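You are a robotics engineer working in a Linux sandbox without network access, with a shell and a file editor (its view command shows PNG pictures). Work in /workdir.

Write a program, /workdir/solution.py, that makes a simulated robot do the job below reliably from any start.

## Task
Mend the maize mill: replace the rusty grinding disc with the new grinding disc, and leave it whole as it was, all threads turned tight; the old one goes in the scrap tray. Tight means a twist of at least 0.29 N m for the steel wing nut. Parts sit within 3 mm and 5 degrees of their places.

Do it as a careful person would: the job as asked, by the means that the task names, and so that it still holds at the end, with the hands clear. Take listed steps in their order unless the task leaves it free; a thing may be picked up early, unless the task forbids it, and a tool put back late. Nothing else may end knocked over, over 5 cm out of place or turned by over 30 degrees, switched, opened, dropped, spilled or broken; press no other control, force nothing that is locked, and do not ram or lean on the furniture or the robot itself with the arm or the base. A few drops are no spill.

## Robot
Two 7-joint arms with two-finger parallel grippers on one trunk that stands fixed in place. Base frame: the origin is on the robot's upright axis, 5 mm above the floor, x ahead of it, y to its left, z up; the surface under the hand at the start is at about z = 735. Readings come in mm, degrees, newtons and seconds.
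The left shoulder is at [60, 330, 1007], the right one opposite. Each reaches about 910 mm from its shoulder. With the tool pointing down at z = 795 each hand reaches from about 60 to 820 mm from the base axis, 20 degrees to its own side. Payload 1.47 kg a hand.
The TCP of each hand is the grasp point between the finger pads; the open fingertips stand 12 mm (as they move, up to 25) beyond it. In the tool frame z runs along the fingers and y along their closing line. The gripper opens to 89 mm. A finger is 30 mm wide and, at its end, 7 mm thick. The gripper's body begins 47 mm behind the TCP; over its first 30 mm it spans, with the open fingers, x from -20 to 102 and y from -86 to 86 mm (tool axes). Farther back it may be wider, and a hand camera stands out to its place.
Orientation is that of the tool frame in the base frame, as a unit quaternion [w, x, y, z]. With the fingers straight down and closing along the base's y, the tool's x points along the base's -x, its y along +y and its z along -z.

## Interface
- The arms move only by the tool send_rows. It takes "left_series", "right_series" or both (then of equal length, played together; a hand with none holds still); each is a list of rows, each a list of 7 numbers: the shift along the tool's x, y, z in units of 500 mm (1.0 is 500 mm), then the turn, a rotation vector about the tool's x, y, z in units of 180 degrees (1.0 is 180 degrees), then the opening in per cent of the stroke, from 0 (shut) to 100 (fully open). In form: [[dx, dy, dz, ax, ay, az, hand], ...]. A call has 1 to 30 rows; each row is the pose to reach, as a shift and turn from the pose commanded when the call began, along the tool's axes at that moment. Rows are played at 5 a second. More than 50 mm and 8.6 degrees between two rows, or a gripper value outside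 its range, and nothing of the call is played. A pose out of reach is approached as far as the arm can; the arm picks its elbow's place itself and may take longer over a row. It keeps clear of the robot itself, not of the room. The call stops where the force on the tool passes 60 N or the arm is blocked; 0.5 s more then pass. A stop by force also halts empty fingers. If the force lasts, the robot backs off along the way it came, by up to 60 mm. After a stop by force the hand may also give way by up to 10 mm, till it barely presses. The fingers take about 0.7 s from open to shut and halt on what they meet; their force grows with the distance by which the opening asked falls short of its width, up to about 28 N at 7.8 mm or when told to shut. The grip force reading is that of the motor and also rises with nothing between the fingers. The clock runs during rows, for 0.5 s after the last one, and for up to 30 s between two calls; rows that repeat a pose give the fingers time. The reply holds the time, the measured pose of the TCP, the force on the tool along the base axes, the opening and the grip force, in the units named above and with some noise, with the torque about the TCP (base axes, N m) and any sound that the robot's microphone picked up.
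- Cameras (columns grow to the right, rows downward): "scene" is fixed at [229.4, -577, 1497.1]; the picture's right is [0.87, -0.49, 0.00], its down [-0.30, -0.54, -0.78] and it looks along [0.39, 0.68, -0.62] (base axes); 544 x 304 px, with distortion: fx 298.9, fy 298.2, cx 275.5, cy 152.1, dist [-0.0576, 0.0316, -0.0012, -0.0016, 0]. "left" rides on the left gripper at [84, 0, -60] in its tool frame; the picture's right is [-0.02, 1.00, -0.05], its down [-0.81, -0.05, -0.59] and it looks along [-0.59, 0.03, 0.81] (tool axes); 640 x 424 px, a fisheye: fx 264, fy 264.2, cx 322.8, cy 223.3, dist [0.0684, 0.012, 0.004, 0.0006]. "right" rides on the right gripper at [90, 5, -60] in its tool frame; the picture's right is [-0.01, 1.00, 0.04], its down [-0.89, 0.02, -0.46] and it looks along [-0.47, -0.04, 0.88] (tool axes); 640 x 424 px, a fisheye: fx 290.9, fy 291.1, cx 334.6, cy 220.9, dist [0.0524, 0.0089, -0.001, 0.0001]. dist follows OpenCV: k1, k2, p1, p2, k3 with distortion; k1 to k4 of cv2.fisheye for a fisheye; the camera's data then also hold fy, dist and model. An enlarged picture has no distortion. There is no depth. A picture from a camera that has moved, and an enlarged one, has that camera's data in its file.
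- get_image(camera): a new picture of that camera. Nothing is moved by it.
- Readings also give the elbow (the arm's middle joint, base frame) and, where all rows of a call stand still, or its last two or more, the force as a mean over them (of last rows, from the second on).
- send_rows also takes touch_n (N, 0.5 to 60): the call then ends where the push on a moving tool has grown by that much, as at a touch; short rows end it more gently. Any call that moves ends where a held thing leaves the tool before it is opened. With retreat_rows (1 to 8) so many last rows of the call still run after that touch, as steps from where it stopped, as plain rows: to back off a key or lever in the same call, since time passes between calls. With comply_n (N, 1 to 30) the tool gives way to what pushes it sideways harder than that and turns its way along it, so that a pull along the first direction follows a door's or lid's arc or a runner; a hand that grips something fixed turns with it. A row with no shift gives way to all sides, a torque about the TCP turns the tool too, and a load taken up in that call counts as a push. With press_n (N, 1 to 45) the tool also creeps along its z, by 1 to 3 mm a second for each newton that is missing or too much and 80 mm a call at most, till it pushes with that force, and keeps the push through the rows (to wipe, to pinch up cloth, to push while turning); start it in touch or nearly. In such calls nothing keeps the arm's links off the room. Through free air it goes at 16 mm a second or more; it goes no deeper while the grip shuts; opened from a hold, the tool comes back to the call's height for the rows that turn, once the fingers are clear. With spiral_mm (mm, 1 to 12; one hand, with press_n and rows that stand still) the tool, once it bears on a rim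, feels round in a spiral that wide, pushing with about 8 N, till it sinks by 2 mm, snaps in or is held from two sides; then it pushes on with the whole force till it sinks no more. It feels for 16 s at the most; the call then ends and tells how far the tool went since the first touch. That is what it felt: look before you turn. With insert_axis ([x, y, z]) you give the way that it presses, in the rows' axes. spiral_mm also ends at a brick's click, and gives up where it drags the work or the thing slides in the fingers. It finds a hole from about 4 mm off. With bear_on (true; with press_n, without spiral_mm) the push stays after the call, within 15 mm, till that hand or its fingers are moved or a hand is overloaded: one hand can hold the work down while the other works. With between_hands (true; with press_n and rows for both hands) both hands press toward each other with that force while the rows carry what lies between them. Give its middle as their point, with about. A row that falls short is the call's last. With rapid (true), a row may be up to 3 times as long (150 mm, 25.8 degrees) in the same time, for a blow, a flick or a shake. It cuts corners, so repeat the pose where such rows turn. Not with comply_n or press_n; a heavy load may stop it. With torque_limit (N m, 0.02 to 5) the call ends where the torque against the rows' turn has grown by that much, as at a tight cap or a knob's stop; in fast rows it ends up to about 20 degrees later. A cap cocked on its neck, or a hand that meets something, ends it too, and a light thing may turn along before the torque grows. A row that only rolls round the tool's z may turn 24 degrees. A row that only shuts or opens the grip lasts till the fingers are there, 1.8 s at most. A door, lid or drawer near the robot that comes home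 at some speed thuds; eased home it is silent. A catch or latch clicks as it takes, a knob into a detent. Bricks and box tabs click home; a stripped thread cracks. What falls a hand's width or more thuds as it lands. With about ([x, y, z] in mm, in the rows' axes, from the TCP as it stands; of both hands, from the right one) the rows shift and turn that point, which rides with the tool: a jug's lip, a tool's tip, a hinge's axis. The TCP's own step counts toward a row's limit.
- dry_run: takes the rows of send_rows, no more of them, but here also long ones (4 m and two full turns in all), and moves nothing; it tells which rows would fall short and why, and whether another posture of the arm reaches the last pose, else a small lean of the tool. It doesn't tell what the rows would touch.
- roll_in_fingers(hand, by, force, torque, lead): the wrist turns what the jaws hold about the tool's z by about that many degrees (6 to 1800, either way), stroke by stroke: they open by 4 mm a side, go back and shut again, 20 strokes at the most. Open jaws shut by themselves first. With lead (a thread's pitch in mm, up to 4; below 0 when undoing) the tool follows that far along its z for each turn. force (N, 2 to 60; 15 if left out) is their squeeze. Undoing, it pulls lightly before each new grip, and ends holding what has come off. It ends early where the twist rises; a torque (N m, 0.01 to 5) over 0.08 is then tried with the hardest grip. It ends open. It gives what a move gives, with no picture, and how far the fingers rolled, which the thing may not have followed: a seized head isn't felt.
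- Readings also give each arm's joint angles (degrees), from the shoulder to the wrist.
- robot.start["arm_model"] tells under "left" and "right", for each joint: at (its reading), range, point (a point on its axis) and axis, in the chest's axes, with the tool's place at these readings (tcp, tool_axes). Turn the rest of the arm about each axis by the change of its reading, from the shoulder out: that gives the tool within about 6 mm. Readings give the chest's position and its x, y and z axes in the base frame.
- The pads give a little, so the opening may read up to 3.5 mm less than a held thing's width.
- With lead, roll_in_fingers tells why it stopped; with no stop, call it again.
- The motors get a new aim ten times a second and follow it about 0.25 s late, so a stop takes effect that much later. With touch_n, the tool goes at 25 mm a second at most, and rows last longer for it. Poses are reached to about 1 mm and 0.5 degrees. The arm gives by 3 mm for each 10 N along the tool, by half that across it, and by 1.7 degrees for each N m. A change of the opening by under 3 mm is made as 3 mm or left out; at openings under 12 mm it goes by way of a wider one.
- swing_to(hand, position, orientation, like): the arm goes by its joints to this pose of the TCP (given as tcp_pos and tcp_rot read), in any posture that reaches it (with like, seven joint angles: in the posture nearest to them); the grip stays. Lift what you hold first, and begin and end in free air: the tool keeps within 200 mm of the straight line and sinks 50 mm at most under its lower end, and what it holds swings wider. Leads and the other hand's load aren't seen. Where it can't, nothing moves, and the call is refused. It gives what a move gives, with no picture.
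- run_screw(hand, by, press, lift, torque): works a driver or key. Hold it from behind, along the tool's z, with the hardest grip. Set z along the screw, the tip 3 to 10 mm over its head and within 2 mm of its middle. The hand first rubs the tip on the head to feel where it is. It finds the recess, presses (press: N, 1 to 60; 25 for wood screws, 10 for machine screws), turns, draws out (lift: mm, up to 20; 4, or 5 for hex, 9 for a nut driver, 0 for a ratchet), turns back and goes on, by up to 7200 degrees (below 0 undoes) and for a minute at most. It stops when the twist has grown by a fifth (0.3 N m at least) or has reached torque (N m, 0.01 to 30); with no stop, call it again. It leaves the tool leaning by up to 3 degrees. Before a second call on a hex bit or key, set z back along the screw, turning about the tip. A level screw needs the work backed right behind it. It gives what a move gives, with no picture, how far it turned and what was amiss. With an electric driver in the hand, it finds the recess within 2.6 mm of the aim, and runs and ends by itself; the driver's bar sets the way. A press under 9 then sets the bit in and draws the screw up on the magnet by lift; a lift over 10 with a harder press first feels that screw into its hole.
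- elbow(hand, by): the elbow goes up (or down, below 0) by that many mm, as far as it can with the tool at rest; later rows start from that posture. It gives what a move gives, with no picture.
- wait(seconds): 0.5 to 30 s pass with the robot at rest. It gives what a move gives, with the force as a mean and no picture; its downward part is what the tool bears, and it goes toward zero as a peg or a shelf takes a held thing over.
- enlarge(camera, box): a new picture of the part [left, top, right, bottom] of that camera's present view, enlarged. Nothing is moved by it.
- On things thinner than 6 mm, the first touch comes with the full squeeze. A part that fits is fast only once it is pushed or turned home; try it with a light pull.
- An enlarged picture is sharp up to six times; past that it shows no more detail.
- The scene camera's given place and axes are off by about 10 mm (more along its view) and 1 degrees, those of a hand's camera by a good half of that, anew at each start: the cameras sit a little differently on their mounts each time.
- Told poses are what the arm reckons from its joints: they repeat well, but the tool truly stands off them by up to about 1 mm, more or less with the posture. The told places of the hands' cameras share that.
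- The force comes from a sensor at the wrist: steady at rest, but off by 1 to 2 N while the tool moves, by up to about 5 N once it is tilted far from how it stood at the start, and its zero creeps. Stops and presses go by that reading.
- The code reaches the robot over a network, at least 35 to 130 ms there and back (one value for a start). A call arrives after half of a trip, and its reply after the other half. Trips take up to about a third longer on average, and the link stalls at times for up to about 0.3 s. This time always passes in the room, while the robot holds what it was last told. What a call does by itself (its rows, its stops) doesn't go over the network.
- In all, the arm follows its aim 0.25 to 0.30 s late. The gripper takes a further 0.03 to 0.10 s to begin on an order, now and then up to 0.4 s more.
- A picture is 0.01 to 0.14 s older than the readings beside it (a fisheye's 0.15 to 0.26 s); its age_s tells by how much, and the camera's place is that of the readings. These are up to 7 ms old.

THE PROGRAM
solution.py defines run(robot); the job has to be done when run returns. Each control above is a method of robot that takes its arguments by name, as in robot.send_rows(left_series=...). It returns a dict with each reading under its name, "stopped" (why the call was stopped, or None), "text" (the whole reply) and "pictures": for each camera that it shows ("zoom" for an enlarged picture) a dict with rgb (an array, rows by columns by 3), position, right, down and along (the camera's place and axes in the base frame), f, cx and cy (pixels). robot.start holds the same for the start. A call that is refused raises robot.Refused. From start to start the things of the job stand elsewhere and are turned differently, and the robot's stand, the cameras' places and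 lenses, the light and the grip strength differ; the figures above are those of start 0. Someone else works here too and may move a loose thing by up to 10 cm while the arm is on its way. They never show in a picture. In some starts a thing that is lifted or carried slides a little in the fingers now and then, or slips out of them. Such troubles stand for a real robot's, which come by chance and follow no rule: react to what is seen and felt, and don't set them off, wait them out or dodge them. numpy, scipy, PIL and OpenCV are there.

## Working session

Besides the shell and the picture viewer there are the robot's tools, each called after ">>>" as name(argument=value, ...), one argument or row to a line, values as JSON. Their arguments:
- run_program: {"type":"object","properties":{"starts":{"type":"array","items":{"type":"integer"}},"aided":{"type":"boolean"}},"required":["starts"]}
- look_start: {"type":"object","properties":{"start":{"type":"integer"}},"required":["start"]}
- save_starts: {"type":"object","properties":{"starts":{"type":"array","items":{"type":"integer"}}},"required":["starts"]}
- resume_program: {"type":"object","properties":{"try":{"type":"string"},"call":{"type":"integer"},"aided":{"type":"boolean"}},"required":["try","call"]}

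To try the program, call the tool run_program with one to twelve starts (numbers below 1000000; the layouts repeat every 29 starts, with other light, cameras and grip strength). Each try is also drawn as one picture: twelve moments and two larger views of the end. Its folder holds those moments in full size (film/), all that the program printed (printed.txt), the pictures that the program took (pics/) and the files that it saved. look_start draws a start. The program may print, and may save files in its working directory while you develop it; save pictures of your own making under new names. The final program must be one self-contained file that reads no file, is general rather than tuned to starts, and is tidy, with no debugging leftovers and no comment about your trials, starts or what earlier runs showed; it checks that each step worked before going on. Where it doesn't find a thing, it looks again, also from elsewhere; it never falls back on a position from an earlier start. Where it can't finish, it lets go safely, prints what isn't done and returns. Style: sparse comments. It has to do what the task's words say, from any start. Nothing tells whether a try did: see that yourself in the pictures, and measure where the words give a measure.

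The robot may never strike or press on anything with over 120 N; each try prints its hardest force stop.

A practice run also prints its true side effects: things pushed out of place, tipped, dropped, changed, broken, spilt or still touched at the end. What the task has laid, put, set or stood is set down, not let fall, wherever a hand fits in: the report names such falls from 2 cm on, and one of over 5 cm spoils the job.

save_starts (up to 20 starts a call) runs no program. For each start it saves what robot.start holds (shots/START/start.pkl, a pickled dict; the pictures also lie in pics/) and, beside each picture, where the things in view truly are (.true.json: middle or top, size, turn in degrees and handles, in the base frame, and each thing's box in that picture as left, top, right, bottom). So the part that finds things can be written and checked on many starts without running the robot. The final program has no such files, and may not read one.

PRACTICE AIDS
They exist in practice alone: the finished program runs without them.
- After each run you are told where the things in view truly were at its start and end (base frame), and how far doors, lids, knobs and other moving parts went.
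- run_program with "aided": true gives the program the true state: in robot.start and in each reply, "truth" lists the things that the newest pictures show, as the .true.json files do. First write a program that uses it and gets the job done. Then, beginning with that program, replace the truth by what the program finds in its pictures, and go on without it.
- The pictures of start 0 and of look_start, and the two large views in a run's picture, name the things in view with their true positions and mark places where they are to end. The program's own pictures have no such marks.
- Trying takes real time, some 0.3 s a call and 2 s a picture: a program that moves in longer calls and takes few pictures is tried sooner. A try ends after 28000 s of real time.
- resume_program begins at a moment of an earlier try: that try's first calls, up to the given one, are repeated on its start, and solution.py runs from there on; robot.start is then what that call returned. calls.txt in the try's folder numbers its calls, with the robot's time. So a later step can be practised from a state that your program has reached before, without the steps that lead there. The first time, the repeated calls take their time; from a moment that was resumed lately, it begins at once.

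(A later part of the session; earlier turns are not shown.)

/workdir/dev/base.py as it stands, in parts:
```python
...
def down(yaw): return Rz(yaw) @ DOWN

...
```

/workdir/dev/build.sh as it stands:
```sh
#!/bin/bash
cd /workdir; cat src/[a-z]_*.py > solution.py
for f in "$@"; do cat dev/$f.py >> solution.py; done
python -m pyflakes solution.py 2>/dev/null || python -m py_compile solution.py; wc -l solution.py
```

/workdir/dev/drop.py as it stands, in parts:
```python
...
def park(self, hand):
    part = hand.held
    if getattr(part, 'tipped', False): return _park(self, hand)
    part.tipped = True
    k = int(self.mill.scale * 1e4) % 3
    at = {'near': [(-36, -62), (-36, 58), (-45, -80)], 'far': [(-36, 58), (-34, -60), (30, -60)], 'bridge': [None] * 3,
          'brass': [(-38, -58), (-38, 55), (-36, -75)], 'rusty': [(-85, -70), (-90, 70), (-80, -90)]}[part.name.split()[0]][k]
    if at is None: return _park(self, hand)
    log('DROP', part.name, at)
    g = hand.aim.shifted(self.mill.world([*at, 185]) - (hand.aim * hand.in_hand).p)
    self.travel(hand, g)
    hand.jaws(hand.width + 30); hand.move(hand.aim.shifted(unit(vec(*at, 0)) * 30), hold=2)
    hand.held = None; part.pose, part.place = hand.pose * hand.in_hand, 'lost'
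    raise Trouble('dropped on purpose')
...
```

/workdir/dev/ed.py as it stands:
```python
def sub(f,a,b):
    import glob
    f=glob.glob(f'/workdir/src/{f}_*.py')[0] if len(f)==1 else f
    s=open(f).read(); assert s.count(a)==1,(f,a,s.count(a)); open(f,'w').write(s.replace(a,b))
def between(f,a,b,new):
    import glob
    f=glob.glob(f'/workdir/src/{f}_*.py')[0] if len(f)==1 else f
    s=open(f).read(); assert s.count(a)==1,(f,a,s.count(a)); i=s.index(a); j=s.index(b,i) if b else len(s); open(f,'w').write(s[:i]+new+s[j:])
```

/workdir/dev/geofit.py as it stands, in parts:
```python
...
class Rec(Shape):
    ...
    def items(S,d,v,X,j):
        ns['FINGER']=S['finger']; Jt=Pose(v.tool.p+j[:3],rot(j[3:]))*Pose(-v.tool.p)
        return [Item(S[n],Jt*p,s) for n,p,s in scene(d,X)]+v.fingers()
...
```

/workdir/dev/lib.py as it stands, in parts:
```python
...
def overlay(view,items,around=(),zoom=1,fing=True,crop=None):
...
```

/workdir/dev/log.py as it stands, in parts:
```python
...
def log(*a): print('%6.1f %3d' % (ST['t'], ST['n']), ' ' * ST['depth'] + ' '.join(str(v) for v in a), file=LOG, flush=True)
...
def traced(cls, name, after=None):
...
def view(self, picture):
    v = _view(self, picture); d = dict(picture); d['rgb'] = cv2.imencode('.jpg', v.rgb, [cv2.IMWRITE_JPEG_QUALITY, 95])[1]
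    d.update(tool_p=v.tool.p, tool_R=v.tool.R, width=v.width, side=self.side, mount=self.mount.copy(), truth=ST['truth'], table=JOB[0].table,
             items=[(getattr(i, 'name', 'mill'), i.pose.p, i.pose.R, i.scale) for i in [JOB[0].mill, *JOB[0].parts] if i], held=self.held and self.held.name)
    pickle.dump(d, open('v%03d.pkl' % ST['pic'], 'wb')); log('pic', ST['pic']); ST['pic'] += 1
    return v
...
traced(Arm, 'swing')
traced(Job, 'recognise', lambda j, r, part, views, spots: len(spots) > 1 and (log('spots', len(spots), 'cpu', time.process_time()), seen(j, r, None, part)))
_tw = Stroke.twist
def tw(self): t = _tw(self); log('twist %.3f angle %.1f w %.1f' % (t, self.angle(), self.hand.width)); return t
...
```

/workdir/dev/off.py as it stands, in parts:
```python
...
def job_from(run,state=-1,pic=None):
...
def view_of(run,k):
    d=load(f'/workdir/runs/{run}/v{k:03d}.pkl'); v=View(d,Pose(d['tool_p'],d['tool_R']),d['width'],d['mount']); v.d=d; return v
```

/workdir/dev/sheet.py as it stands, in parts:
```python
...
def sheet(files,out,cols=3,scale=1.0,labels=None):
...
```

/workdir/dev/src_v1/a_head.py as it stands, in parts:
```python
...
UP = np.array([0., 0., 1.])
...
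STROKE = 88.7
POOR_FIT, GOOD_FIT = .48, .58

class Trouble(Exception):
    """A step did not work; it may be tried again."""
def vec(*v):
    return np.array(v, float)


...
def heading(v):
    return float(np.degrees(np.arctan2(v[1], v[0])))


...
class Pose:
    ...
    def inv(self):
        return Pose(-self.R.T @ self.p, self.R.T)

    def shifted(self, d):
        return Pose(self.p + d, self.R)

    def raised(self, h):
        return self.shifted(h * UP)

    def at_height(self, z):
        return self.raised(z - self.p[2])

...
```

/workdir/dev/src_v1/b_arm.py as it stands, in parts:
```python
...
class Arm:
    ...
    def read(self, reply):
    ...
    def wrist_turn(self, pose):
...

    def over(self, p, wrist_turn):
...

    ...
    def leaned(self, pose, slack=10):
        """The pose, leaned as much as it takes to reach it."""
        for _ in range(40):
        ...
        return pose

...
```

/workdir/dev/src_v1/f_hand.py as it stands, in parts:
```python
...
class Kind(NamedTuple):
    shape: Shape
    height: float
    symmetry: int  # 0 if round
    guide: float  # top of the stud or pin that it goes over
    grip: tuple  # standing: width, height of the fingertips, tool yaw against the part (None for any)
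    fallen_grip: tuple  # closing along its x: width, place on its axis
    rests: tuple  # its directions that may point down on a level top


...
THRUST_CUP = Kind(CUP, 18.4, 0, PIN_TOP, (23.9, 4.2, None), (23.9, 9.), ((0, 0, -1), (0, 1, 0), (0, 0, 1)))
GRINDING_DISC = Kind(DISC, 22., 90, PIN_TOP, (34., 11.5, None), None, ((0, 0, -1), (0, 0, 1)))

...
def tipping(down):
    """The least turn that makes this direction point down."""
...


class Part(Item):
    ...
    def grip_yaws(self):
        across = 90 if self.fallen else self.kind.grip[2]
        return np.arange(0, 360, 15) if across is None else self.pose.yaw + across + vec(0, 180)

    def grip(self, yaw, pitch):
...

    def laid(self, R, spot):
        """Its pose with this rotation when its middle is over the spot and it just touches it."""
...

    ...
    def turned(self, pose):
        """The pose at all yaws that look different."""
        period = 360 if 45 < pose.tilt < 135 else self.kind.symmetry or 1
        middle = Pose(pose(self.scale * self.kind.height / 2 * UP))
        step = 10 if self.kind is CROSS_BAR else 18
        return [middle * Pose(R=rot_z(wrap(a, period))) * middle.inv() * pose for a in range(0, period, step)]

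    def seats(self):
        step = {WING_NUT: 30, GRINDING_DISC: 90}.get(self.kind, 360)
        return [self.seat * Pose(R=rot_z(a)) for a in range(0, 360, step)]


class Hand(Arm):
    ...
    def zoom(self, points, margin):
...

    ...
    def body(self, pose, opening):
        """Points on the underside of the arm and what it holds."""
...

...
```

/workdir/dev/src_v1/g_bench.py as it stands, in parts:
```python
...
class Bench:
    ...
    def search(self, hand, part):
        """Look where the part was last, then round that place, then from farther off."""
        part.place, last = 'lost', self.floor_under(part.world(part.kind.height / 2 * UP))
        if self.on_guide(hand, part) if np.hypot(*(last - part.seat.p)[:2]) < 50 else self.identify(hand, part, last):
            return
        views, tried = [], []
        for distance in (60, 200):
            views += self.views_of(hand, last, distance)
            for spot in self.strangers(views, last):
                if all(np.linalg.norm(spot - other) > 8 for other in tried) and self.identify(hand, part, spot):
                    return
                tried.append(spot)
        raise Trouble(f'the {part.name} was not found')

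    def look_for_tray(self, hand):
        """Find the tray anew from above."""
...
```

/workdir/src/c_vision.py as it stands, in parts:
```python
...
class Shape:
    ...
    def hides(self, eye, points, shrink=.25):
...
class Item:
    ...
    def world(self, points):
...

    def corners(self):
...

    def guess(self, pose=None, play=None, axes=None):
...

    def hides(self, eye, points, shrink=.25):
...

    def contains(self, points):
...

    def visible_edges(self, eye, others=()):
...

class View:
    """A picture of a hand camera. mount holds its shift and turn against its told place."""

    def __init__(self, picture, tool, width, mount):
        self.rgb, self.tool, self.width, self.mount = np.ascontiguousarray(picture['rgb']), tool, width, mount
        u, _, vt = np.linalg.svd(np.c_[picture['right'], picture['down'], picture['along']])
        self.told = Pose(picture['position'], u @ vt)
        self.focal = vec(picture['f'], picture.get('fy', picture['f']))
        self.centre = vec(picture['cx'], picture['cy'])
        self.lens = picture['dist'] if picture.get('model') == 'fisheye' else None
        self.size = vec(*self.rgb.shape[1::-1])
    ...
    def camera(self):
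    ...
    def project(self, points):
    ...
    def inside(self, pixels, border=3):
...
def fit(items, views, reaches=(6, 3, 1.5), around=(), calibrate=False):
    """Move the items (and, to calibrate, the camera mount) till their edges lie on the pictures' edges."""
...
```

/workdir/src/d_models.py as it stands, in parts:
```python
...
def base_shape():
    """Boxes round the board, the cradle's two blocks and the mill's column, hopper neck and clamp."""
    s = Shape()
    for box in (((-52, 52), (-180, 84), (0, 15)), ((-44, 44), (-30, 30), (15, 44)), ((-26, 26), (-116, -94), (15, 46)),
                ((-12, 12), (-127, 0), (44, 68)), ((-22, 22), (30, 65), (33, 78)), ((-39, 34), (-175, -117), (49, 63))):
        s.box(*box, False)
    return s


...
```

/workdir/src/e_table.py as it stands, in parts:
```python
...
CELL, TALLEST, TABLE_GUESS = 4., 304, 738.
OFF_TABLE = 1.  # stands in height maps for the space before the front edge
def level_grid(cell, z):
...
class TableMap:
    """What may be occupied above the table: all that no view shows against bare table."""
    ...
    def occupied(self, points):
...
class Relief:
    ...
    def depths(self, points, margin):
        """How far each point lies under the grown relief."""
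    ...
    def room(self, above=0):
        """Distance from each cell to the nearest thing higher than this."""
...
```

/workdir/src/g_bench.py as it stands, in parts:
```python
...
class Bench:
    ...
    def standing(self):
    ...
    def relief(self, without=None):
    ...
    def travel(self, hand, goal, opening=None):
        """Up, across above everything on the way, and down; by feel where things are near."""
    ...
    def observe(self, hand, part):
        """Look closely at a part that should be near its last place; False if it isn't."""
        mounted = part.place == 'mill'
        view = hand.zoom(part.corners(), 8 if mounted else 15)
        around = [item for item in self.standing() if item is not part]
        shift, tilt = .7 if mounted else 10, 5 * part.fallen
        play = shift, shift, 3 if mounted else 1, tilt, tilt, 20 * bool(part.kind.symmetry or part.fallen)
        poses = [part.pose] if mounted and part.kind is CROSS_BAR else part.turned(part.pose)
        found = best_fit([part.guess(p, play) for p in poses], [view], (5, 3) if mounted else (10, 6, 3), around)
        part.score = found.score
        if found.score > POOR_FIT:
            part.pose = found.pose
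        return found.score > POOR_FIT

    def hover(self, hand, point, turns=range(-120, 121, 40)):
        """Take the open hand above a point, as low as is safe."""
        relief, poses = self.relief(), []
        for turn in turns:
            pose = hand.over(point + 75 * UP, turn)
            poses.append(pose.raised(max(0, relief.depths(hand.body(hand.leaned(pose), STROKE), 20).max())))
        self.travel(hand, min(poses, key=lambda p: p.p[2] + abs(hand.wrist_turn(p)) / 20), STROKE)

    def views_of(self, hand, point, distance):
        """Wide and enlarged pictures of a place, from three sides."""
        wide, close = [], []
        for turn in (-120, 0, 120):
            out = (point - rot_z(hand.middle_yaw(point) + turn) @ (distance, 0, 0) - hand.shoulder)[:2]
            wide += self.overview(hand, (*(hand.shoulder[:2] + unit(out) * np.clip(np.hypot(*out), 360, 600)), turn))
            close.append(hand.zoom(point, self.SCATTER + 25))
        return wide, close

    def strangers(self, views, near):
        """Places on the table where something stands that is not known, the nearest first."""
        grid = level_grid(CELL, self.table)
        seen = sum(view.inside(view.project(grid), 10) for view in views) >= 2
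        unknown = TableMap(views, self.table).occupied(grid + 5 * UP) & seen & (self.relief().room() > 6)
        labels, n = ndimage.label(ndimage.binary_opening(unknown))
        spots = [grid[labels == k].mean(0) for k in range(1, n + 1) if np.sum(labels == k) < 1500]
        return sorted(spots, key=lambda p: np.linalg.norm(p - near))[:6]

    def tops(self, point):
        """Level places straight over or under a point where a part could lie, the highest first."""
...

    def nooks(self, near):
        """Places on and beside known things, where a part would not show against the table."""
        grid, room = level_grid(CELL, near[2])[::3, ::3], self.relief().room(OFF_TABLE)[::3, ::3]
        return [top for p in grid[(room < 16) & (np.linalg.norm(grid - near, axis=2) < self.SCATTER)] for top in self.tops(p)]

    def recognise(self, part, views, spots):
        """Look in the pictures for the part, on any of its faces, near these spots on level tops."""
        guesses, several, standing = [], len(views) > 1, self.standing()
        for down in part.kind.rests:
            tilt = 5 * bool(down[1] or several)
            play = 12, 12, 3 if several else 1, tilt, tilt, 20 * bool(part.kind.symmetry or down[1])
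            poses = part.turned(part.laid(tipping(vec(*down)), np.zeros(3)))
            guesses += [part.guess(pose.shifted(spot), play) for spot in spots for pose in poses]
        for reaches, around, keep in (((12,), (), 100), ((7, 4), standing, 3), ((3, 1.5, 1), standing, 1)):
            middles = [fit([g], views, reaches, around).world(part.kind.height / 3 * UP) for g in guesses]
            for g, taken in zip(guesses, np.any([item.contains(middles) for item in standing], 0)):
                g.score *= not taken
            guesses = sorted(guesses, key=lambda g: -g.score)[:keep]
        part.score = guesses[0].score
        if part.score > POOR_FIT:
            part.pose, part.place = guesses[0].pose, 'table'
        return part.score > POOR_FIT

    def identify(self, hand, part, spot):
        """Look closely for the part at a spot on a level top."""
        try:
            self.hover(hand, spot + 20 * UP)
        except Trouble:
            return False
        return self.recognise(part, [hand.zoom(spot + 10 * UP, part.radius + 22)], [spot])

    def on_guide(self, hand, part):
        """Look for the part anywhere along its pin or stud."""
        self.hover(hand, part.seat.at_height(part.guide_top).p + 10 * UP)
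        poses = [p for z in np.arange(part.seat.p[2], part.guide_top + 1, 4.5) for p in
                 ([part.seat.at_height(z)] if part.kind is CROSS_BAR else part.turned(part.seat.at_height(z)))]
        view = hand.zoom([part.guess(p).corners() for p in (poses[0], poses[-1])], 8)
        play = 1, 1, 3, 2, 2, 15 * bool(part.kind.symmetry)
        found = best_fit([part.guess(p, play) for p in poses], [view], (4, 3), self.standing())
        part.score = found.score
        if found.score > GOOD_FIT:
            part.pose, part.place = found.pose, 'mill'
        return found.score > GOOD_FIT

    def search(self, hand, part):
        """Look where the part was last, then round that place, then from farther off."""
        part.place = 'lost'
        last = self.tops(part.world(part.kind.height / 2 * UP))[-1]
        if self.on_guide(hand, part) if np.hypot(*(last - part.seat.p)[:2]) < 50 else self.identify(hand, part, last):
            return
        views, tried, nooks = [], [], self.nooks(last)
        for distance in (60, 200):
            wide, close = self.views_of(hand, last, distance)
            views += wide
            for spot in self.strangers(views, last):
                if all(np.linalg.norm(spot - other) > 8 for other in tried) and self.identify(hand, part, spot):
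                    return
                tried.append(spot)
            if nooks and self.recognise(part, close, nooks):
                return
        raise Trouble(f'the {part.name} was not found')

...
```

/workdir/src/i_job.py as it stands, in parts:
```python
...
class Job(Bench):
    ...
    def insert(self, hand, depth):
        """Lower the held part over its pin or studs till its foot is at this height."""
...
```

```bash
cd /workdir && for r in 20 23 26; do echo == $r; grep -E "DROP|= seen|TROUBLE|spots|= grip|> search" runs/017_start$r/log.txt | awk '!s[$0]++' | sed -E 's/ +/ /g' | uniq | grep -v "seen None\|seen False" | sed -n '/DROP/,$p' | cut -c1-150; done
```

```text
== 20
 226.7 121 DROP near wing nut (-36, -62)
 231.8 125 TROUBLE dropped on purpose
 231.8 125 > search left near wing nut
 263.1 143 = seen True near wing nut score 0.57 [726.7 80. 736.1] y94.7 t0.0 TRUE d [ 95.7 16. -15.9] y-20.0 t0
 269.2 146 = seen True far wing nut score 0.75 [733.7 136.6 905.7] y44.1 t0.0 TRUE d [0.7 0.6 0.7] y44.0 t0
 290.0 158 = seen True far wing nut score 0.79 [733.3 136.3 905.6] y104.7 t0.0 TRUE d [0.3 0.3 0.6] y105.0 t0
 509.1 250 DROP far wing nut (-36, 58)
 515.1 254 TROUBLE dropped on purpose
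 515.1 254 > search left far wing nut
 556.8 276 = seen True far wing nut score 0.74 [495.1 271.3 735.8] y29.8 t0.0 TRUE d [0.1 0.3 0.8] y-150.0 t0
 556.8 276 = grip (np.float64(185.07642168294007), 0)
 563.2 279 = seen True bridge score 0.73 [663.4 130.1 880.2] y5.1 t0.0 TRUE d [0.4 0.1 0.2] y-85.0 t0
 582.6 293 = seen True bridge score 0.75 [485. -0.1 735.4] y-30.0 t0.0 TRUE d [ 0. -0.1 -0.6] y-120.0 t0
 582.6 293 = grip (np.int64(180), 0)
 587.9 296 = seen True brass cup score 0.82 [663.5 130.2 874.3] y5.1 t0.0 TRUE d [0.5 0.2 0.3] y-85.0 t0
 593.8 301 DROP brass cup (-38, -58)
 599.1 305 TROUBLE dropped on purpose
 599.1 305 > search left brass cup
 654.0 338 spots 204 cpu 75.561111343
 654.0 338 = seen True brass cup score 0.69 [655.4 74. 764. ] y-8.9 t90.2 TRUE d [-0.6 -8. 17. ] y-8.0 t90
 654.0 338 = grip (np.float64(81.07186280615275), -21)
 701.6 350 TROUBLE the left hand could not get to its place
 701.6 350 = grip (np.float64(81.07186280615275), -21)
 718.0 362 TROUBLE the left hand could not get to its place
 718.0 362 = grip (np.int64(225), 0)
 726.2 366 = seen True rusty disc score 0.71 [663.9 129.8 851.1] y5.6 t0.0 TRUE d [-0.1 -0.2 0.1] y-84.0 t0
 734.6 372 DROP rusty disc (-85, -70)
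 740.2 376 TROUBLE dropped on purpose
 740.2 376 > search left rusty disc
 746.2 379 = seen True rusty disc score 0.78 [563.5 43.9 735.6] y8.1 t0.0 TRUE d [ 0.5 -0.1 0.6] y-82.0 t0
== 23
 173.6 96 DROP near wing nut (-45, -80)
 178.8 100 TROUBLE dropped on purpose
 178.8 100 > search left near wing nut
 209.5 118 = seen True near wing nut score 0.60 [530.8 94.4 765.5] y-105.3 t180.0 TRUE d [ 0.8 -8.6 18.5] y56.0 t0
 209.5 118 = grip (np.float64(164.74204068874135), 14)
 227.0 130 TROUBLE the left hand could not get to its place
 227.0 130 = grip (np.float64(164.74204068874135), 14)
 241.7 142 TROUBLE the left hand could not get to its place
 245.4 145 = seen True far wing nut score 0.76 [666.6 116.2 900.2] y-94.4 t0.0 TRUE d [0.6 0.2 0.2] y-95.0 t0
 261.6 155 = seen True far wing nut score 0.75 [666.6 116. 900.3] y-34.4 t0.0 TRUE d [ 0.6 -0. 0.3] y-35.0 t0
 348.8 198 DROP far wing nut (30, -60)
 353.8 202 TROUBLE dropped on purpose
 353.8 202 > search left far wing nut
 419.0 236 TROUBLE the left hand could not get to its place
 419.0 236 spots 217 cpu 120.491190732
 419.0 236 = seen True far wing nut score 0.50 [596.7 111.4 940.2] y-3.7 t108.1 TRUE d [ 66.7 8.4 193.2] y56.0 t0
 419.0 236 = grip (np.float64(86.277362137054), 0)
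 454.5 239 TROUBLE the far wing nut is not where it was
 454.5 239 > search left far wing nut
 508.7 267 TROUBLE the left hand could not get to its place
 517.3 273 spots 261 cpu 234.307138832
 517.3 273 = seen True far wing nut score 0.58 [688.6 112.4 746.7] y-8.6 t3.2 TRUE d [-0.4 0.4 -0.3] y171.0 t0
 517.3 273 = grip (np.float64(175.57187664846467), 0)
 553.4 276 = seen True bridge score 0.77 [602.7 121.3 878.8] y-4.4 t0.0 TRUE d [-0.3 0.3 0.8] y-95.0 t0
 572.5 290 = seen True bridge score 0.79 [583.8 335.7 747.7] y0.5 t0.0 TRUE d [-0.2 0.7 0.7] y-90.0 t0
 572.5 290 = grip (np.int64(150), 0)
 577.7 293 = seen True brass cup score 0.85 [602.6 121.2 872.9] y-4.4 t0.0 TRUE d [-0.4 0.2 -0.1] y-95.0 t0
 583.5 298 DROP brass cup (-36, -75)
 588.8 302 TROUBLE dropped on purpose
 588.8 302 > search left brass cup
 637.5 328 = seen True brass cup score 0.49 [ 632.4 -169. 758.5] y132.1 t84.2 TRUE d [ 71.4 -227. -3.5] y-102.0 t0
 637.5 328 TROUBLE the brass cup is out of reach
 637.5 328 = grip (np.int64(165), 0)
 643.7 331 = seen True rusty disc score 0.73 [602.3 121.2 852.1] y-4.5 t0.0 TRUE d [-0.7 0.2 0.1] y-95.0 t0
 652.0 337 DROP rusty disc (-80, -90)
 657.4 341 TROUBLE dropped on purpose
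 657.4 341 > search left rusty disc
 719.3 375 spots 93 cpu 263.527475117
 762.9 390 spots 93 cpu 283.25278707
 762.9 390 TROUBLE the rusty disc was not found
 762.9 390 > search left rusty disc
 842.8 423 spots 93 cpu 305.898563195
 896.1 442 spots 93 cpu 325.993794416
 896.1 442 TROUBLE the rusty disc was not found
== 26
 207.7 113 DROP near wing nut (-45, -80)
 212.7 117 TROUBLE dropped on purpose
 212.7 117 > search left near wing nut
 282.3 151 spots 186 cpu 104.485998292
 282.3 151 = seen True near wing nut score 0.54 [557.1 -50.3 755.5] y-49.4 t0.9 TRUE d [-0.9 -0.3 0.5] y-50.0 t0
 282.3 151 = grip (np.float64(40.6271039600712), -7)
 322.1 155 = seen True near wing nut score 0.74 [557.3 -50.7 754.9] y-50.3 t0.9 TRUE d [-0.7 -0.7 -0.1] y-50.0 t0
 326.7 159 TROUBLE the fingers met something on their way to the near wing nut
 326.7 159 = grip (np.float64(39.680816455112605), -7)
 331.1 163 = seen True near wing nut score 0.74 [557.5 -50.9 755.1] y-50.3 t0.9 TRUE d [-0.5 -0.9 0.1] y-50.0 t0
 336.1 167 TROUBLE the fingers met something on their way to the near wing nut
 341.7 170 = seen True far wing nut score 0.76 [680.2 27.6 901.2] y40.0 t0.0 TRUE d [-0.8 -0.4 -0.8] y40.0 t0
 356.9 180 = seen True far wing nut score 0.76 [680.2 27.4 901.5] y100.4 t0.0 TRUE d [-0.8 -0.6 -0.5] y100.0 t0
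 566.2 267 DROP far wing nut (30, -60)
 571.1 271 TROUBLE dropped on purpose
 571.1 271 > search left far wing nut
 610.3 290 = seen True far wing nut score 0.60 [ 695.4 -153.2 747.5] y-130.8 t108.2 TRUE d [-6.6 4.8 14.5] y50.0 t121
 610.3 290 = grip (np.float64(139.20967577585256), 28)
 615.3 293 = seen True far wing nut score 0.68 [ 695.3 -154.3 748.6] y-129.6 t111.3 TRUE d [-6.7 3.7 15.6] y50.0 t121
 639.6 307 = seen True far wing nut score 0.76 [679.1 309.1 748.5] y-2.4 t102.9 TRUE d [-0.9 -9.9 16.5] y180.0 t102
 639.6 307 = grip (np.float64(87.60466941935407), 42)
 651.7 312 = seen True far wing nut score 0.76 [678.7 307.4 748.9] y-0.7 t102.1 TRUE d [ -1.3 -11.6 16.9] y180.0 t102
 669.6 325 = seen True far wing nut score 0.73 [680.3 309.5 738.9] y-4.5 t0.0 TRUE d [ 0.3 -0.5 -0.1] y176.0 t0
 669.6 325 = grip (np.float64(176.85180279106726), 0)
 676.8 328 = seen True bridge score 0.72 [612.1 31.5 878.6] y-3.2 t0.0 TRUE d [-0.9 -0.5 -0.4] y-93.0 t0
 698.5 343 = seen True bridge score 0.70 [415.9 408. 738.6] y-0.4 t0.0 TRUE d [-0.1 -1. -0.4] y-90.0 t0
 698.5 343 = grip (np.int64(150), 0)
 704.5 346 = seen True brass cup score 0.82 [612.1 31. 872.3] y-3.1 t0.0 TRUE d [-0.9 -1. -0.7] y-93.0 t0
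 712.1 353 DROP brass cup (-36, -75)
 717.4 357 TROUBLE dropped on purpose
 717.4 357 > search left brass cup
 753.1 376 = seen True brass cup score 0.73 [673.1 57.6 750.7] y87.0 t76.5 TRUE d [ 88.1 101.6 -0.3] y-94.0 t90
 753.1 376 = grip (np.float64(177.0149363378629), -7)
 772.5 388 TROUBLE the left hand could not get to its place
 772.5 388 = grip (np.float64(177.0149363378629), -7)
 789.4 400 TROUBLE the left hand could not get to its place
 789.4 400 = grip (np.int64(150), 0)
 793.2 403 = seen True rusty disc score 0.71 [612.1 31.2 850.5] y-3.2 t0.0 TRUE d [-0.9 -0.8 -0.5] y-93.0 t0
 799.8 408 DROP rusty disc (-80, -90)
 805.1 412 TROUBLE dropped on purpose
 805.1 412 > search left rusty disc
 867.0 445 spots 108 cpu 142.913982547
 928.8 470 spots 108 cpu 166.139544286
 928.8 470 TROUBLE the rusty disc was not found
 928.8 470 > search left rusty disc
1013.8 504 spots 108 cpu 190.571579999
1071.2 528 spots 108 cpu 213.274547146
1071.2 528 TROUBLE the rusty disc was not found
```

```bash
cd /workdir && python - <<'E'
import sys; sys.path.insert(0,'dev')
from off import *
import re
ims=[]
for run,t,name,p,yaw in (('017_start20',263.1,0,0,0),('017_start23',209.5,0,0,0),('017_start23',637.5,3,0,0),('017_start26',753.1,3,0,0),('017_start26',326.7,0,0,0),('017_start23',719.3,4,0,0),('017_start26',867.0,4,0,0),('017_start26',282.3,0,0,0)):
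    L=[l for l in open(f'runs/{run}/log.txt') if re.search(r' pic \d+',l) and float(l.split()[0])<=t]
    k=int(L[-1].split()[-1]); v=view_of(run,k); j=job_from(run,0,k+1); print(run,t,k)
    ims.append(cv2.resize(overlay(v,[j.parts[name]],[j.mill,j.base],fing=False),(400,400),interpolation=cv2.INTER_AREA))
sheet(ims,'dev/s.jpg',4,1)
E
```

```text
017_start20 263.1 30
017_start23 209.5 30
017_start23 637.5 74
017_start26 753.1 70
017_start26 326.7 36
017_start23 719.3 89
017_start26 867.0 85
017_start26 282.3 35
```

View /workdir/dev/s.jpg

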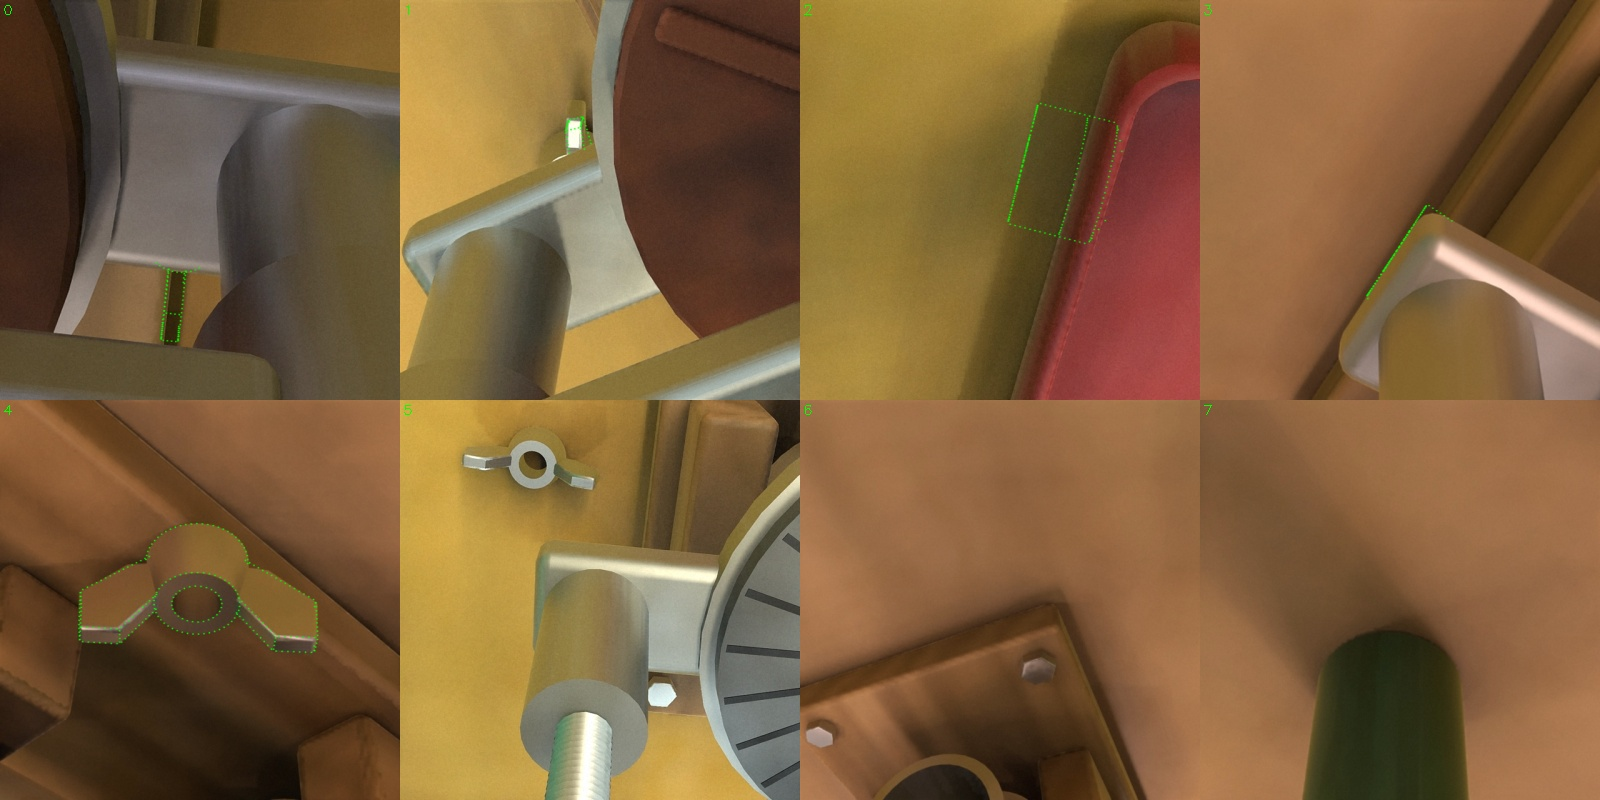

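```bash
cd /workdir && python - <<'E'
import glob,re,collections,numpy as np
S=collections.defaultdict(list)
for f in glob.glob('runs/01[0-5]*/log.txt'):
    last=''
    for l in open(f):
        m=re.search(r'> (identify|observe|on_guide)',l)
        if m: last=m[1]
        m=re.search(r'= seen True (.*) score (\S+)',l)
        if m: S[last,m[1].split()[-1]].append(float(m[2]))
for k,v in sorted(S.items()): print(k,len(v),sorted(v)[:6])
E
dev/L 017_start23 385 420 220 | grep -v "pic\|seen" | grep -B2 -A1 "stopped\|reach" | cut -c1-260 | head -30
```

```text
('identify', 'bridge') 5 [0.58, 0.58, 0.59, 0.65, 0.66]
('identify', 'cup') 8 [0.61, 0.79, 0.79, 0.79, 0.8, 0.82]
('identify', 'disc') 24 [0.65, 0.68, 0.69, 0.69, 0.69, 0.7]
('identify', 'nut') 9 [0.73, 0.75, 0.76, 0.76, 0.77, 0.77]
('observe', 'bridge') 86 [0.59, 0.64, 0.65, 0.66, 0.66, 0.66]
('observe', 'cup') 96 [0.64, 0.7, 0.7, 0.72, 0.72, 0.73]
('observe', 'disc') 114 [0.66, 0.67, 0.68, 0.68, 0.68, 0.68]
('observe', 'nut') 324 [0.67, 0.67, 0.68, 0.69, 0.69, 0.7]
('on_guide', 'nut') 1 [0.69]
```

```bash
cd /workdir && python - <<'E'
import sys; sys.path.insert(0,'dev')
from ed import *
sub('a',"POOR_FIT, GOOD_FIT = .48, .58","POOR_FIT, FAIR_FIT, GOOD_FIT = .48, .53, .58")
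sub('c','''

class View:''','''
    def share_seen(self, views, others):
        seen, whole = (sum(len(self.visible_edges(v.camera.p, o)[0]) for v in views) for o in (others, ()))
        return seen / max(whole, 1)


class View:''')
between('g',"            tilt = 5 * bool(down[1] or several)\n","    def identify(",'''            tilt = 12 if several else 5 * down[1]
            play = 12, 12, 5 if several else 1, tilt, tilt, 20 * bool(part.kind.symmetry or down[1])
            poses = part.turned(part.laid(tipping(vec(*down)), np.zeros(3)))
            guesses += [part.guess(pose.shifted(spot), play) for spot in spots for pose in poses]
        for reaches, around, keep in (((12,), (), 100), ((7, 4), standing, 3), ((3, 1.5, 1), standing, 1)):
            middles = [fit([g], views, reaches, around).world(part.kind.height / 3 * UP) for g in guesses]
            for g, taken in zip(guesses, np.any([item.contains(middles) for item in standing], 0)):
                g.score *= 0 if taken else min(1, g.share_seen(views, around) / .6) if around else 1
            guesses = sorted(guesses, key=lambda g: -g.score)[:keep]
        part.score = guesses[0].score
        if part.score > FAIR_FIT:
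            part.pose, part.place = guesses[0].pose, 'table'
        return part.score > FAIR_FIT

''')
between('g',"        seen = sum(view.inside(view.project(grid), 10) for view in views) >= 2\n","        labels, n = ndimage.label(ndimage.binary_opening(unknown))",'''        unknown = TableMap(views, self.table).occupied(grid + 5 * UP) & (self.relief().room() > 6)
        points = grid[unknown] + 5 * UP
        hidden = [np.any([item.hides(view.camera.p, points, -3) for item in self.standing()], 0) for view in views]
        unknown[unknown] = sum(view.inside(view.project(points), 10) & ~h for view, h in zip(views, hidden)) >= 2
''')
E
cat > dev/t9.py <<'E'
from off import *
import re,time
from multiprocessing import Pool
cases=[]
for run in ('017_start20','017_start23','017_start26'):
    pics=[];name=None
    for l in open(f'/workdir/runs/{run}/log.txt'):
        m=re.search(r'> search left (.*)',l)
        if m: name=m[1].strip(); pics=[]; cases.append((run,name,pics,l.split()[0]))
        if re.search(r'> (remove|take|stand_up)',l): pics=[]
        m=re.search(r' pic (\d+)',l)
        if m: pics.append(int(m[1]))
def go(c):
    run,name,pics,t=c; V=[view_of(run,k) for k in pics]; W=[i for i,v in enumerate(V) if v.lens is not None][:3]
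    if len(W)<3: return ''
    j=job_from(run,0,pics[0]); 
    for p in j.parts: p.place='mill' if p.pose.p[2]>j.table+90 else 'table'
    p=[p for p in j.parts if p.name==name][0]; p.place='lost'; last=j.tops(p.pose.p)[-1]
    t0=time.time(); s=j.strangers([V[i] for i in W],last); t1=time.time()
    r=j.recognise(p,[V[i+1] for i in W],j.nooks(last))
    T={(tuple(t['centre']),t['tilt']) for i in W for t in V[i].d['truth'] if name.split()[-1] in t['name'] and 'new' not in t['name']}
    return f'{run} {t} {name} strangers {[tuple(int(v) for v in a[:2]) for a in s]} {t1-t0:.0f}s | {r} {p.score:.2f} {p.world(p.kind.height/2*UP)} t{p.pose.tilt:.0f} {time.time()-t1:.0f}s | {T}'
if __name__=='__main__':
    cv2.setNumThreads(1)
    for s in Pool(4).map(go,cases,1): print(s)
E
cd dev; nproc; OMP_NUM_THREADS=1 OPENBLAS_NUM_THREADS=1 python t9.py
```

```text
2
017_start20 231.8 near wing nut strangers [(745, -133), (644, 308), (588, 316), (626, 430), (653, 522), (607, 620)] 0s | True 0.58 [632.16  64.28 763.64] t1 197s | {((733.0, 136.0, 916.0), 0), ((631.0, 64.0, 762.0), 0)}
017_start20 515.1 far wing nut strangers [(725, 195), (497, 271), (655, 523), (741, -133), (596, 593), (980, 432)] 1s | True 0.65 [642.49 117.65 910.97] t11 124s | {((495.0, 271.0, 746.0), 0), ((631.0, 64.0, 762.0), 0)}
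017_start20 599.1 brass cup strangers [(581, -22), (536, -1), (504, 16), (476, 32), (724, 210), (746, -134)] 1s | False 0.48 [614.05  41.71 936.38] t1 99s | {((656.0, 82.0, 764.0), 90)}

017_start23 178.8 near wing nut strangers [(531, 93), (656, 24), (596, -124), (640, -176), (974, 57), (856, -316)] 0s | True 0.61 [528.98 102.47 755.65] t2 163s | {((666.0, 116.0, 909.0), 0), ((530.0, 103.0, 757.0), 0)}
017_start23 353.8 far wing nut strangers [(660, 80), (693, 116), (628, -158), (640, -176), (974, 51), (833, -313)] 0s | False 0.50 [638.38  36.38 928.79] t0 202s | {((689.0, 112.0, 757.0), 0), ((530.0, 103.0, 757.0), 0)}
017_start23 454.5 far wing nut strangers [(683, 135), (642, -178), (970, 32), (832, -312), (937, -290), (960, -385)] 0s | True 0.57 [688.11 112.15 755.95] t3 245s | {((689.0, 112.0, 757.0), 0), ((530.0, 103.0, 757.0), 0)}
017_start23 588.8 brass cup strangers [(544, 176), (496, -124), (628, -160), (642, -178), (544, 311), (618, 312)] 0s | False 0.51 [549.84  26.61 928.76] t1 99s | {((561.0, 58.0, 771.0), 0)}
017_start23 657.4 rusty disc strangers [(509, 40), (576, -100), (544, 168), (472, -144), (548, 184), (538, 311)] 0s | False 0.32 [501.18  20.62 931.03] t0 46s | {((517.0, 40.0, 773.0), 23)}
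017_start23 762.9 rusty disc strangers [(509, 41), (544, 150), (476, -140), (546, 186), (541, 311), (578, 312)] 0s | False 0.27 [501.18  20.62 931.03] t0 43s | {((517.0, 40.0, 773.0), 23)}
017_start26 212.7 near wing nut strangers [(560, 300), (539, 332), (740, 596), (961, 592), (709, 732)] 0s | True 0.53 [556.92 -50.22 765.3 ] t1 168s | {((558.0, -50.0, 765.0), 0), ((681.0, 28.0, 912.0), 0)}
017_start26 571.1 far wing nut strangers [(700, -154), (680, 100), (533, 332), (714, 544), (950, -614), (740, 596)] 0s | False 0.28 [648.83 -48.2  931.11] t1 182s | {((558.0, -50.0, 765.0), 0), ((702.0, -158.0, 746.0), 121)}
017_start26 717.4 brass cup strangers [(664, 296), (692, 292), (538, 333), (419, 383), (961, 595), (707, 731)] 0s | True 0.55 [583.29 -44.12 767.5 ] t93 97s | {((585.0, -44.0, 767.0), 90)}
017_start26 805.1 rusty disc strangers [(512, -48), (666, 294), (542, 330), (420, 383), (714, 543), (740, 596)] 0s | False 0.24 [507.05 -76.13 933.27] t0 50s | {((517.0, -50.0, 759.0), 12)}
017_start26 928.8 rusty disc strangers [(513, -48), (556, 264), (664, 294), (542, 330), (417, 383), (712, 535)] 0s | False 0.25 [507.05 -76.13 933.27] t0 38s | {((517.0, -50.0, 759.0), 12)}
```

```bash
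cd /workdir && python - <<'E'
import sys; sys.path.insert(0,'dev')
from ed import *
s=open('src/d_models.py').read().replace('(0, 15))','(0, 16))').replace('(15, 44)','(16, 44)').replace('(15, 46)','(16, 46)'); open('src/d_models.py','w').write(s)
sub('f',"((0, 0, -1), (0, 0, 1)))","((0, 0, -1), (0, .28, -.96), (0, 0, 1)))")
sub('f',"# its directions that may point down on a level top","# its directions that may point down when it lies still")
sub('f',"period = 360 if 45 < pose.tilt < 135 else","period = 360 if 6 < pose.tilt < 174 else")
sub('f','''        across = 90 if self.fallen else self.kind.grip[2]
''','''        if 6 < self.pose.tilt and not self.fallen and self.kind.grip[2] is None:
            return heading(self.pose.R[:, 2]) + vec(0, 180)
        across = 90 if self.fallen else self.kind.grip[2]
''')
sub('g',"shift, tilt = .7 if mounted else 10, 5 * part.fallen","shift, tilt = .7 if mounted else 10, 5 * (part.pose.tilt > 6)")
between('g',"    def hover(","    def views_of(",'''    def hover(self, hand, point):
        """Take the open hand above a point, as low as is safe, with nothing in the camera's way."""
        relief, poses = self.relief(), []
        for turn in range(-160, 161, 40):
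            pose = hand.over(point + 95 * UP, turn)
            poses.append(pose.raised(max(0, relief.depths(hand.body(hand.leaned(pose), STROKE), 20).max())))

        def cost(pose):
            eye, around = (pose * hand.first.tool.inv() * hand.first.told).p, point + 12 * (np.r_[np.eye(3), -np.eye(3)] + 1.2 * UP)
            return pose.p[2] + (hand.wrist_turn(pose) / 40) ** 2 + 300 * self.hidden(eye, around).mean()

        self.travel(hand, min(poses, key=cost), STROKE)

    def hidden(self, eye, points):
        return np.any([item.hides(eye, points, -2) for item in self.standing()], 0)

''')
between('g',"        hidden = [np.any([item.hides(view.camera.p, points, -3)","        labels, n = ndimage.label(ndimage.binary_opening(unknown))",'''        unknown[unknown] = sum(v.inside(v.project(points), 10) & ~self.hidden(v.camera.p, points) for v in views) >= 2
''')
between('g',"    def nooks(","    def on_guide(",'''    def rate(self, part, guesses, views, reaches):
        """Fit the guesses and sort them; those mostly hidden, or inside another thing, count less."""
        standing = self.standing()
        for g in guesses:
            fit([g], views, reaches, standing)
            inside = any(item.contains(g.world([part.kind.height / 3 * UP])) for item in standing)
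            g.score *= 0 if inside else min(1, g.share_seen(views, standing) / .6)
        return sorted(guesses, key=lambda g: -g.score)

    def nooks(self, part, views, near):
        """Places on or beside known things where the pictures show something like the part."""
        grid, room = level_grid(CELL, near[2])[::3, ::3], self.relief().room(OFF_TABLE)[::3, ::3]
        spots = [top for p in grid[(room < 16) & (np.linalg.norm(grid - near, axis=2) < self.SCATTER)] for top in self.tops(p)]
        rough = sorted((fit([g], views, (10,)) for g in part.lying_at(spots)), key=lambda g: -g.score)
        found = []
        for g in self.rate(part, rough[:100], views, (6, 3)):
            spot = min(self.tops(g.world(part.kind.height / 2 * UP)), key=lambda p: abs(p[2] - g.corners()[:, 2].min()))
            if g.score > .3 and all(np.linalg.norm(spot - other) > 12 for other in found):
                found.append(spot)
        return found[:4]

    def identify(self, hand, part, spot):
        """Look closely for the part, on any of its faces, at a spot on a level top."""
        try:
            self.hover(hand, spot)
        except Trouble:
            return False
        views = [hand.zoom(spot + 10 * UP, part.radius + 22)]
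        rough = self.rate(part, part.lying_at([spot]), views, (12, 7, 4))
        found = self.rate(part, rough[:3], views, (3, 1.5, 1))[0]
        part.score = found.score
        if found.score > FAIR_FIT:
            part.pose, part.place = found.pose, 'table'
        return found.score > FAIR_FIT

''')
sub('g',"self.hover(hand, part.seat.at_height(part.guide_top).p + 10 * UP)","self.hover(hand, part.seat.at_height(part.guide_top).p)")
between('g',"        views, tried, nooks = [], [], self.nooks(last)\n","        raise Trouble(f'the {part.name} was not found')",'''        views, tried = [], []
        for distance in (60, 200):
            wide, close = self.views_of(hand, last, distance)
            views += wide
            for places in (lambda: self.strangers(views, last), lambda: self.nooks(part, close, last)):
                for spot in places():
                    if all(np.linalg.norm(spot - other) > 8 for other in tried) and self.identify(hand, part, spot):
                        return
                    tried.append(spot)
''')
sub('f','''    def seats(self):''','''    def lying_at(self, spots):
        """Guesses for every way in which it may lie at these spots."""
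        guesses = []
        for down in self.kind.rests:
            tilt = 5 * bool(down[1])
            play = 12, 12, 1 + tilt / 5, tilt, tilt, 20 * bool(self.kind.symmetry or tilt)
            poses = self.turned(self.laid(tipping(vec(*down)), np.zeros(3)))
            guesses += [self.guess(pose.shifted(spot), play) for spot in spots for pose in poses]
        return guesses

    def seats(self):''')
between('dev/log.py',"traced(Job, 'recognise'","_tw = Stroke","traced(Job, 'nooks', lambda j, r, *a: log('spots', r))\ntraced(Job, 'strangers', lambda j, r, *a: log('spots', r))\n")
between('dev/t9.py',"    r=j.recognise(","    T={","    r=j.nooks(p,[V[i+1] for i in W],last) if 'disc' not in name else []\n    if 'disc' in name:\n        for i in [0]+list(range(W[2]+2,W[2]+3)):\n            f=j.rate(p,j.rate(p,p.lying_at([s[0] if i else last]),[V[i]],(12,7,4))[:3],[V[i]],(3,1.5,1))[0]; r.append((round(f.score,2),f.world(11*UP),round(f.pose.tilt)))\n")
sub('dev/t9.py',"{r} {p.score:.2f} {p.world(p.kind.height/2*UP)} t{p.pose.tilt:.0f}","{r}")
sub('dev/t9.py',"strangers {[tuple(int(v) for v in a[:2]) for a in s]} {t1-t0:.0f}s","")
sub('dev/t9.py',"Pool(4)","Pool(2)")
E
cd dev; OMP_NUM_THREADS=1 OPENBLAS_NUM_THREADS=1 python t9.py | sed 's/array//g'
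```

```text
017_start20 231.8 near wing nut  | [([632.11,  64.09, 751.95]), ([641.24, 117.65, 901.95]), ([595.83, 132.59, 902.95]), ([650.47, 140.85, 873.95])] 89s | {((733.0, 136.0, 916.0), 0), ((631.0, 64.0, 762.0), 0)}
017_start20 515.1 far wing nut  | [([634.14, 110.82, 855.95]), ([647.5 , 118.92, 901.95]), ([649.  , 117.79, 855.95]), ([662.42, 125.77, 909.95])] 53s | {((495.0, 271.0, 746.0), 0), ((631.0, 64.0, 762.0), 0)}
017_start20 599.1 brass cup  | [([656.86,  83.33, 751.95]), ([653.74, 139.12, 873.95]), ([657.59, 127.75, 873.95]), ([595.53, 131.92, 879.95])] 44s | {((656.0, 82.0, 764.0), 90)}

017_start23 178.8 near wing nut  | [([528.99, 102.57, 747.25]), ([555.82, 115.85, 844.25]), ([538.91, 124.77, 911.25]), ([617.76,  99.92, 856.25])] 74s | {((666.0, 116.0, 909.0), 0), ((530.0, 103.0, 757.0), 0)}
017_start23 353.8 far wing nut  | [([687.61, 112.02, 747.25]), ([597.01, 119.85, 931.25]), ([596.03, 117.83, 905.25]), ([608.03, 116.86, 905.25])] 97s | {((689.0, 112.0, 757.0), 0), ((530.0, 103.0, 757.0), 0)}
017_start23 454.5 far wing nut  | [([529.51, 102.59, 765.25]), ([675.23, 111.84, 747.25])] 117s | {((689.0, 112.0, 757.0), 0), ((530.0, 103.0, 757.0), 0)}
017_start23 588.8 brass cup  | [([559.6 ,  58.62, 762.25]), ([537.9 , 124.77, 911.25]), ([570.99, 110.38, 856.25])] 41s | {((561.0, 58.0, 771.0), 0)}
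017_start23 657.4 rusty disc  | [(0.27, ([502.5 ,  23.58, 770.61]), 31), (0.79, ([516.56,  40.73, 772.81]), 23)] 4s | {((517.0, 40.0, 773.0), 23)}
017_start23 762.9 rusty disc  | [(0.24, ([501.33,  26.23, 769.35]), 28), (0.8, ([516.36,  40.76, 772.43]), 23)] 4s | {((517.0, 40.0, 773.0), 23)}
017_start26 212.7 near wing nut  | [([556.89, -50.3 , 754.85]), ([578.83,  14.88, 854.85]), ([554.84, -48.43, 738.85])] 89s | {((558.0, -50.0, 765.0), 0), ((681.0, 28.0, 912.0), 0)}
017_start26 571.1 far wing nut  | [([558.31, -48.1 , 765.85]), ([611.05,  33.9 , 933.85])] 113s | {((558.0, -50.0, 765.0), 0), ((702.0, -158.0, 746.0), 121)}
017_start26 717.4 brass cup  | [([583.27, -44.22, 754.85]), ([599.44, -42.99, 754.85]), ([583.16, -71.55, 784.85]), ([574.72, -53.62, 754.85])] 49s | {((585.0, -44.0, 767.0), 90)}
017_start26 805.1 rusty disc  | [(0.18, ([509.58, -77.7 , 761.68]), 4), (0.76, ([516.88, -50.29, 758.18]), 12)] 4s | {((517.0, -50.0, 759.0), 12)}
017_start26 928.8 rusty disc  | [(0.19, ([510.28, -71.92, 761.5 ]), 27), (0.76, ([516.38, -50.6 , 757.96]), 12)] 4s | {((517.0, -50.0, 759.0), 12)}
```

```bash
cd /workdir && sed -i "s/'near': \[.*\], 'far'/'near': [(-36, -62), (-36, 58), (-40, -60)], 'far'/; s/(30, -60)\], 'bridge'/(-38, 60)], 'bridge'/" dev/drop.py && grep -n "'near'" dev/drop.py && dev/build.sh log drop
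```

```text
10:    at = {'near': [(-36, -62), (-36, 58), (-40, -60)], 'far': [(-36, 58), (-34, -60), (-38, 60)], 'bridge': [None] * 3,
1843 solution.py
```

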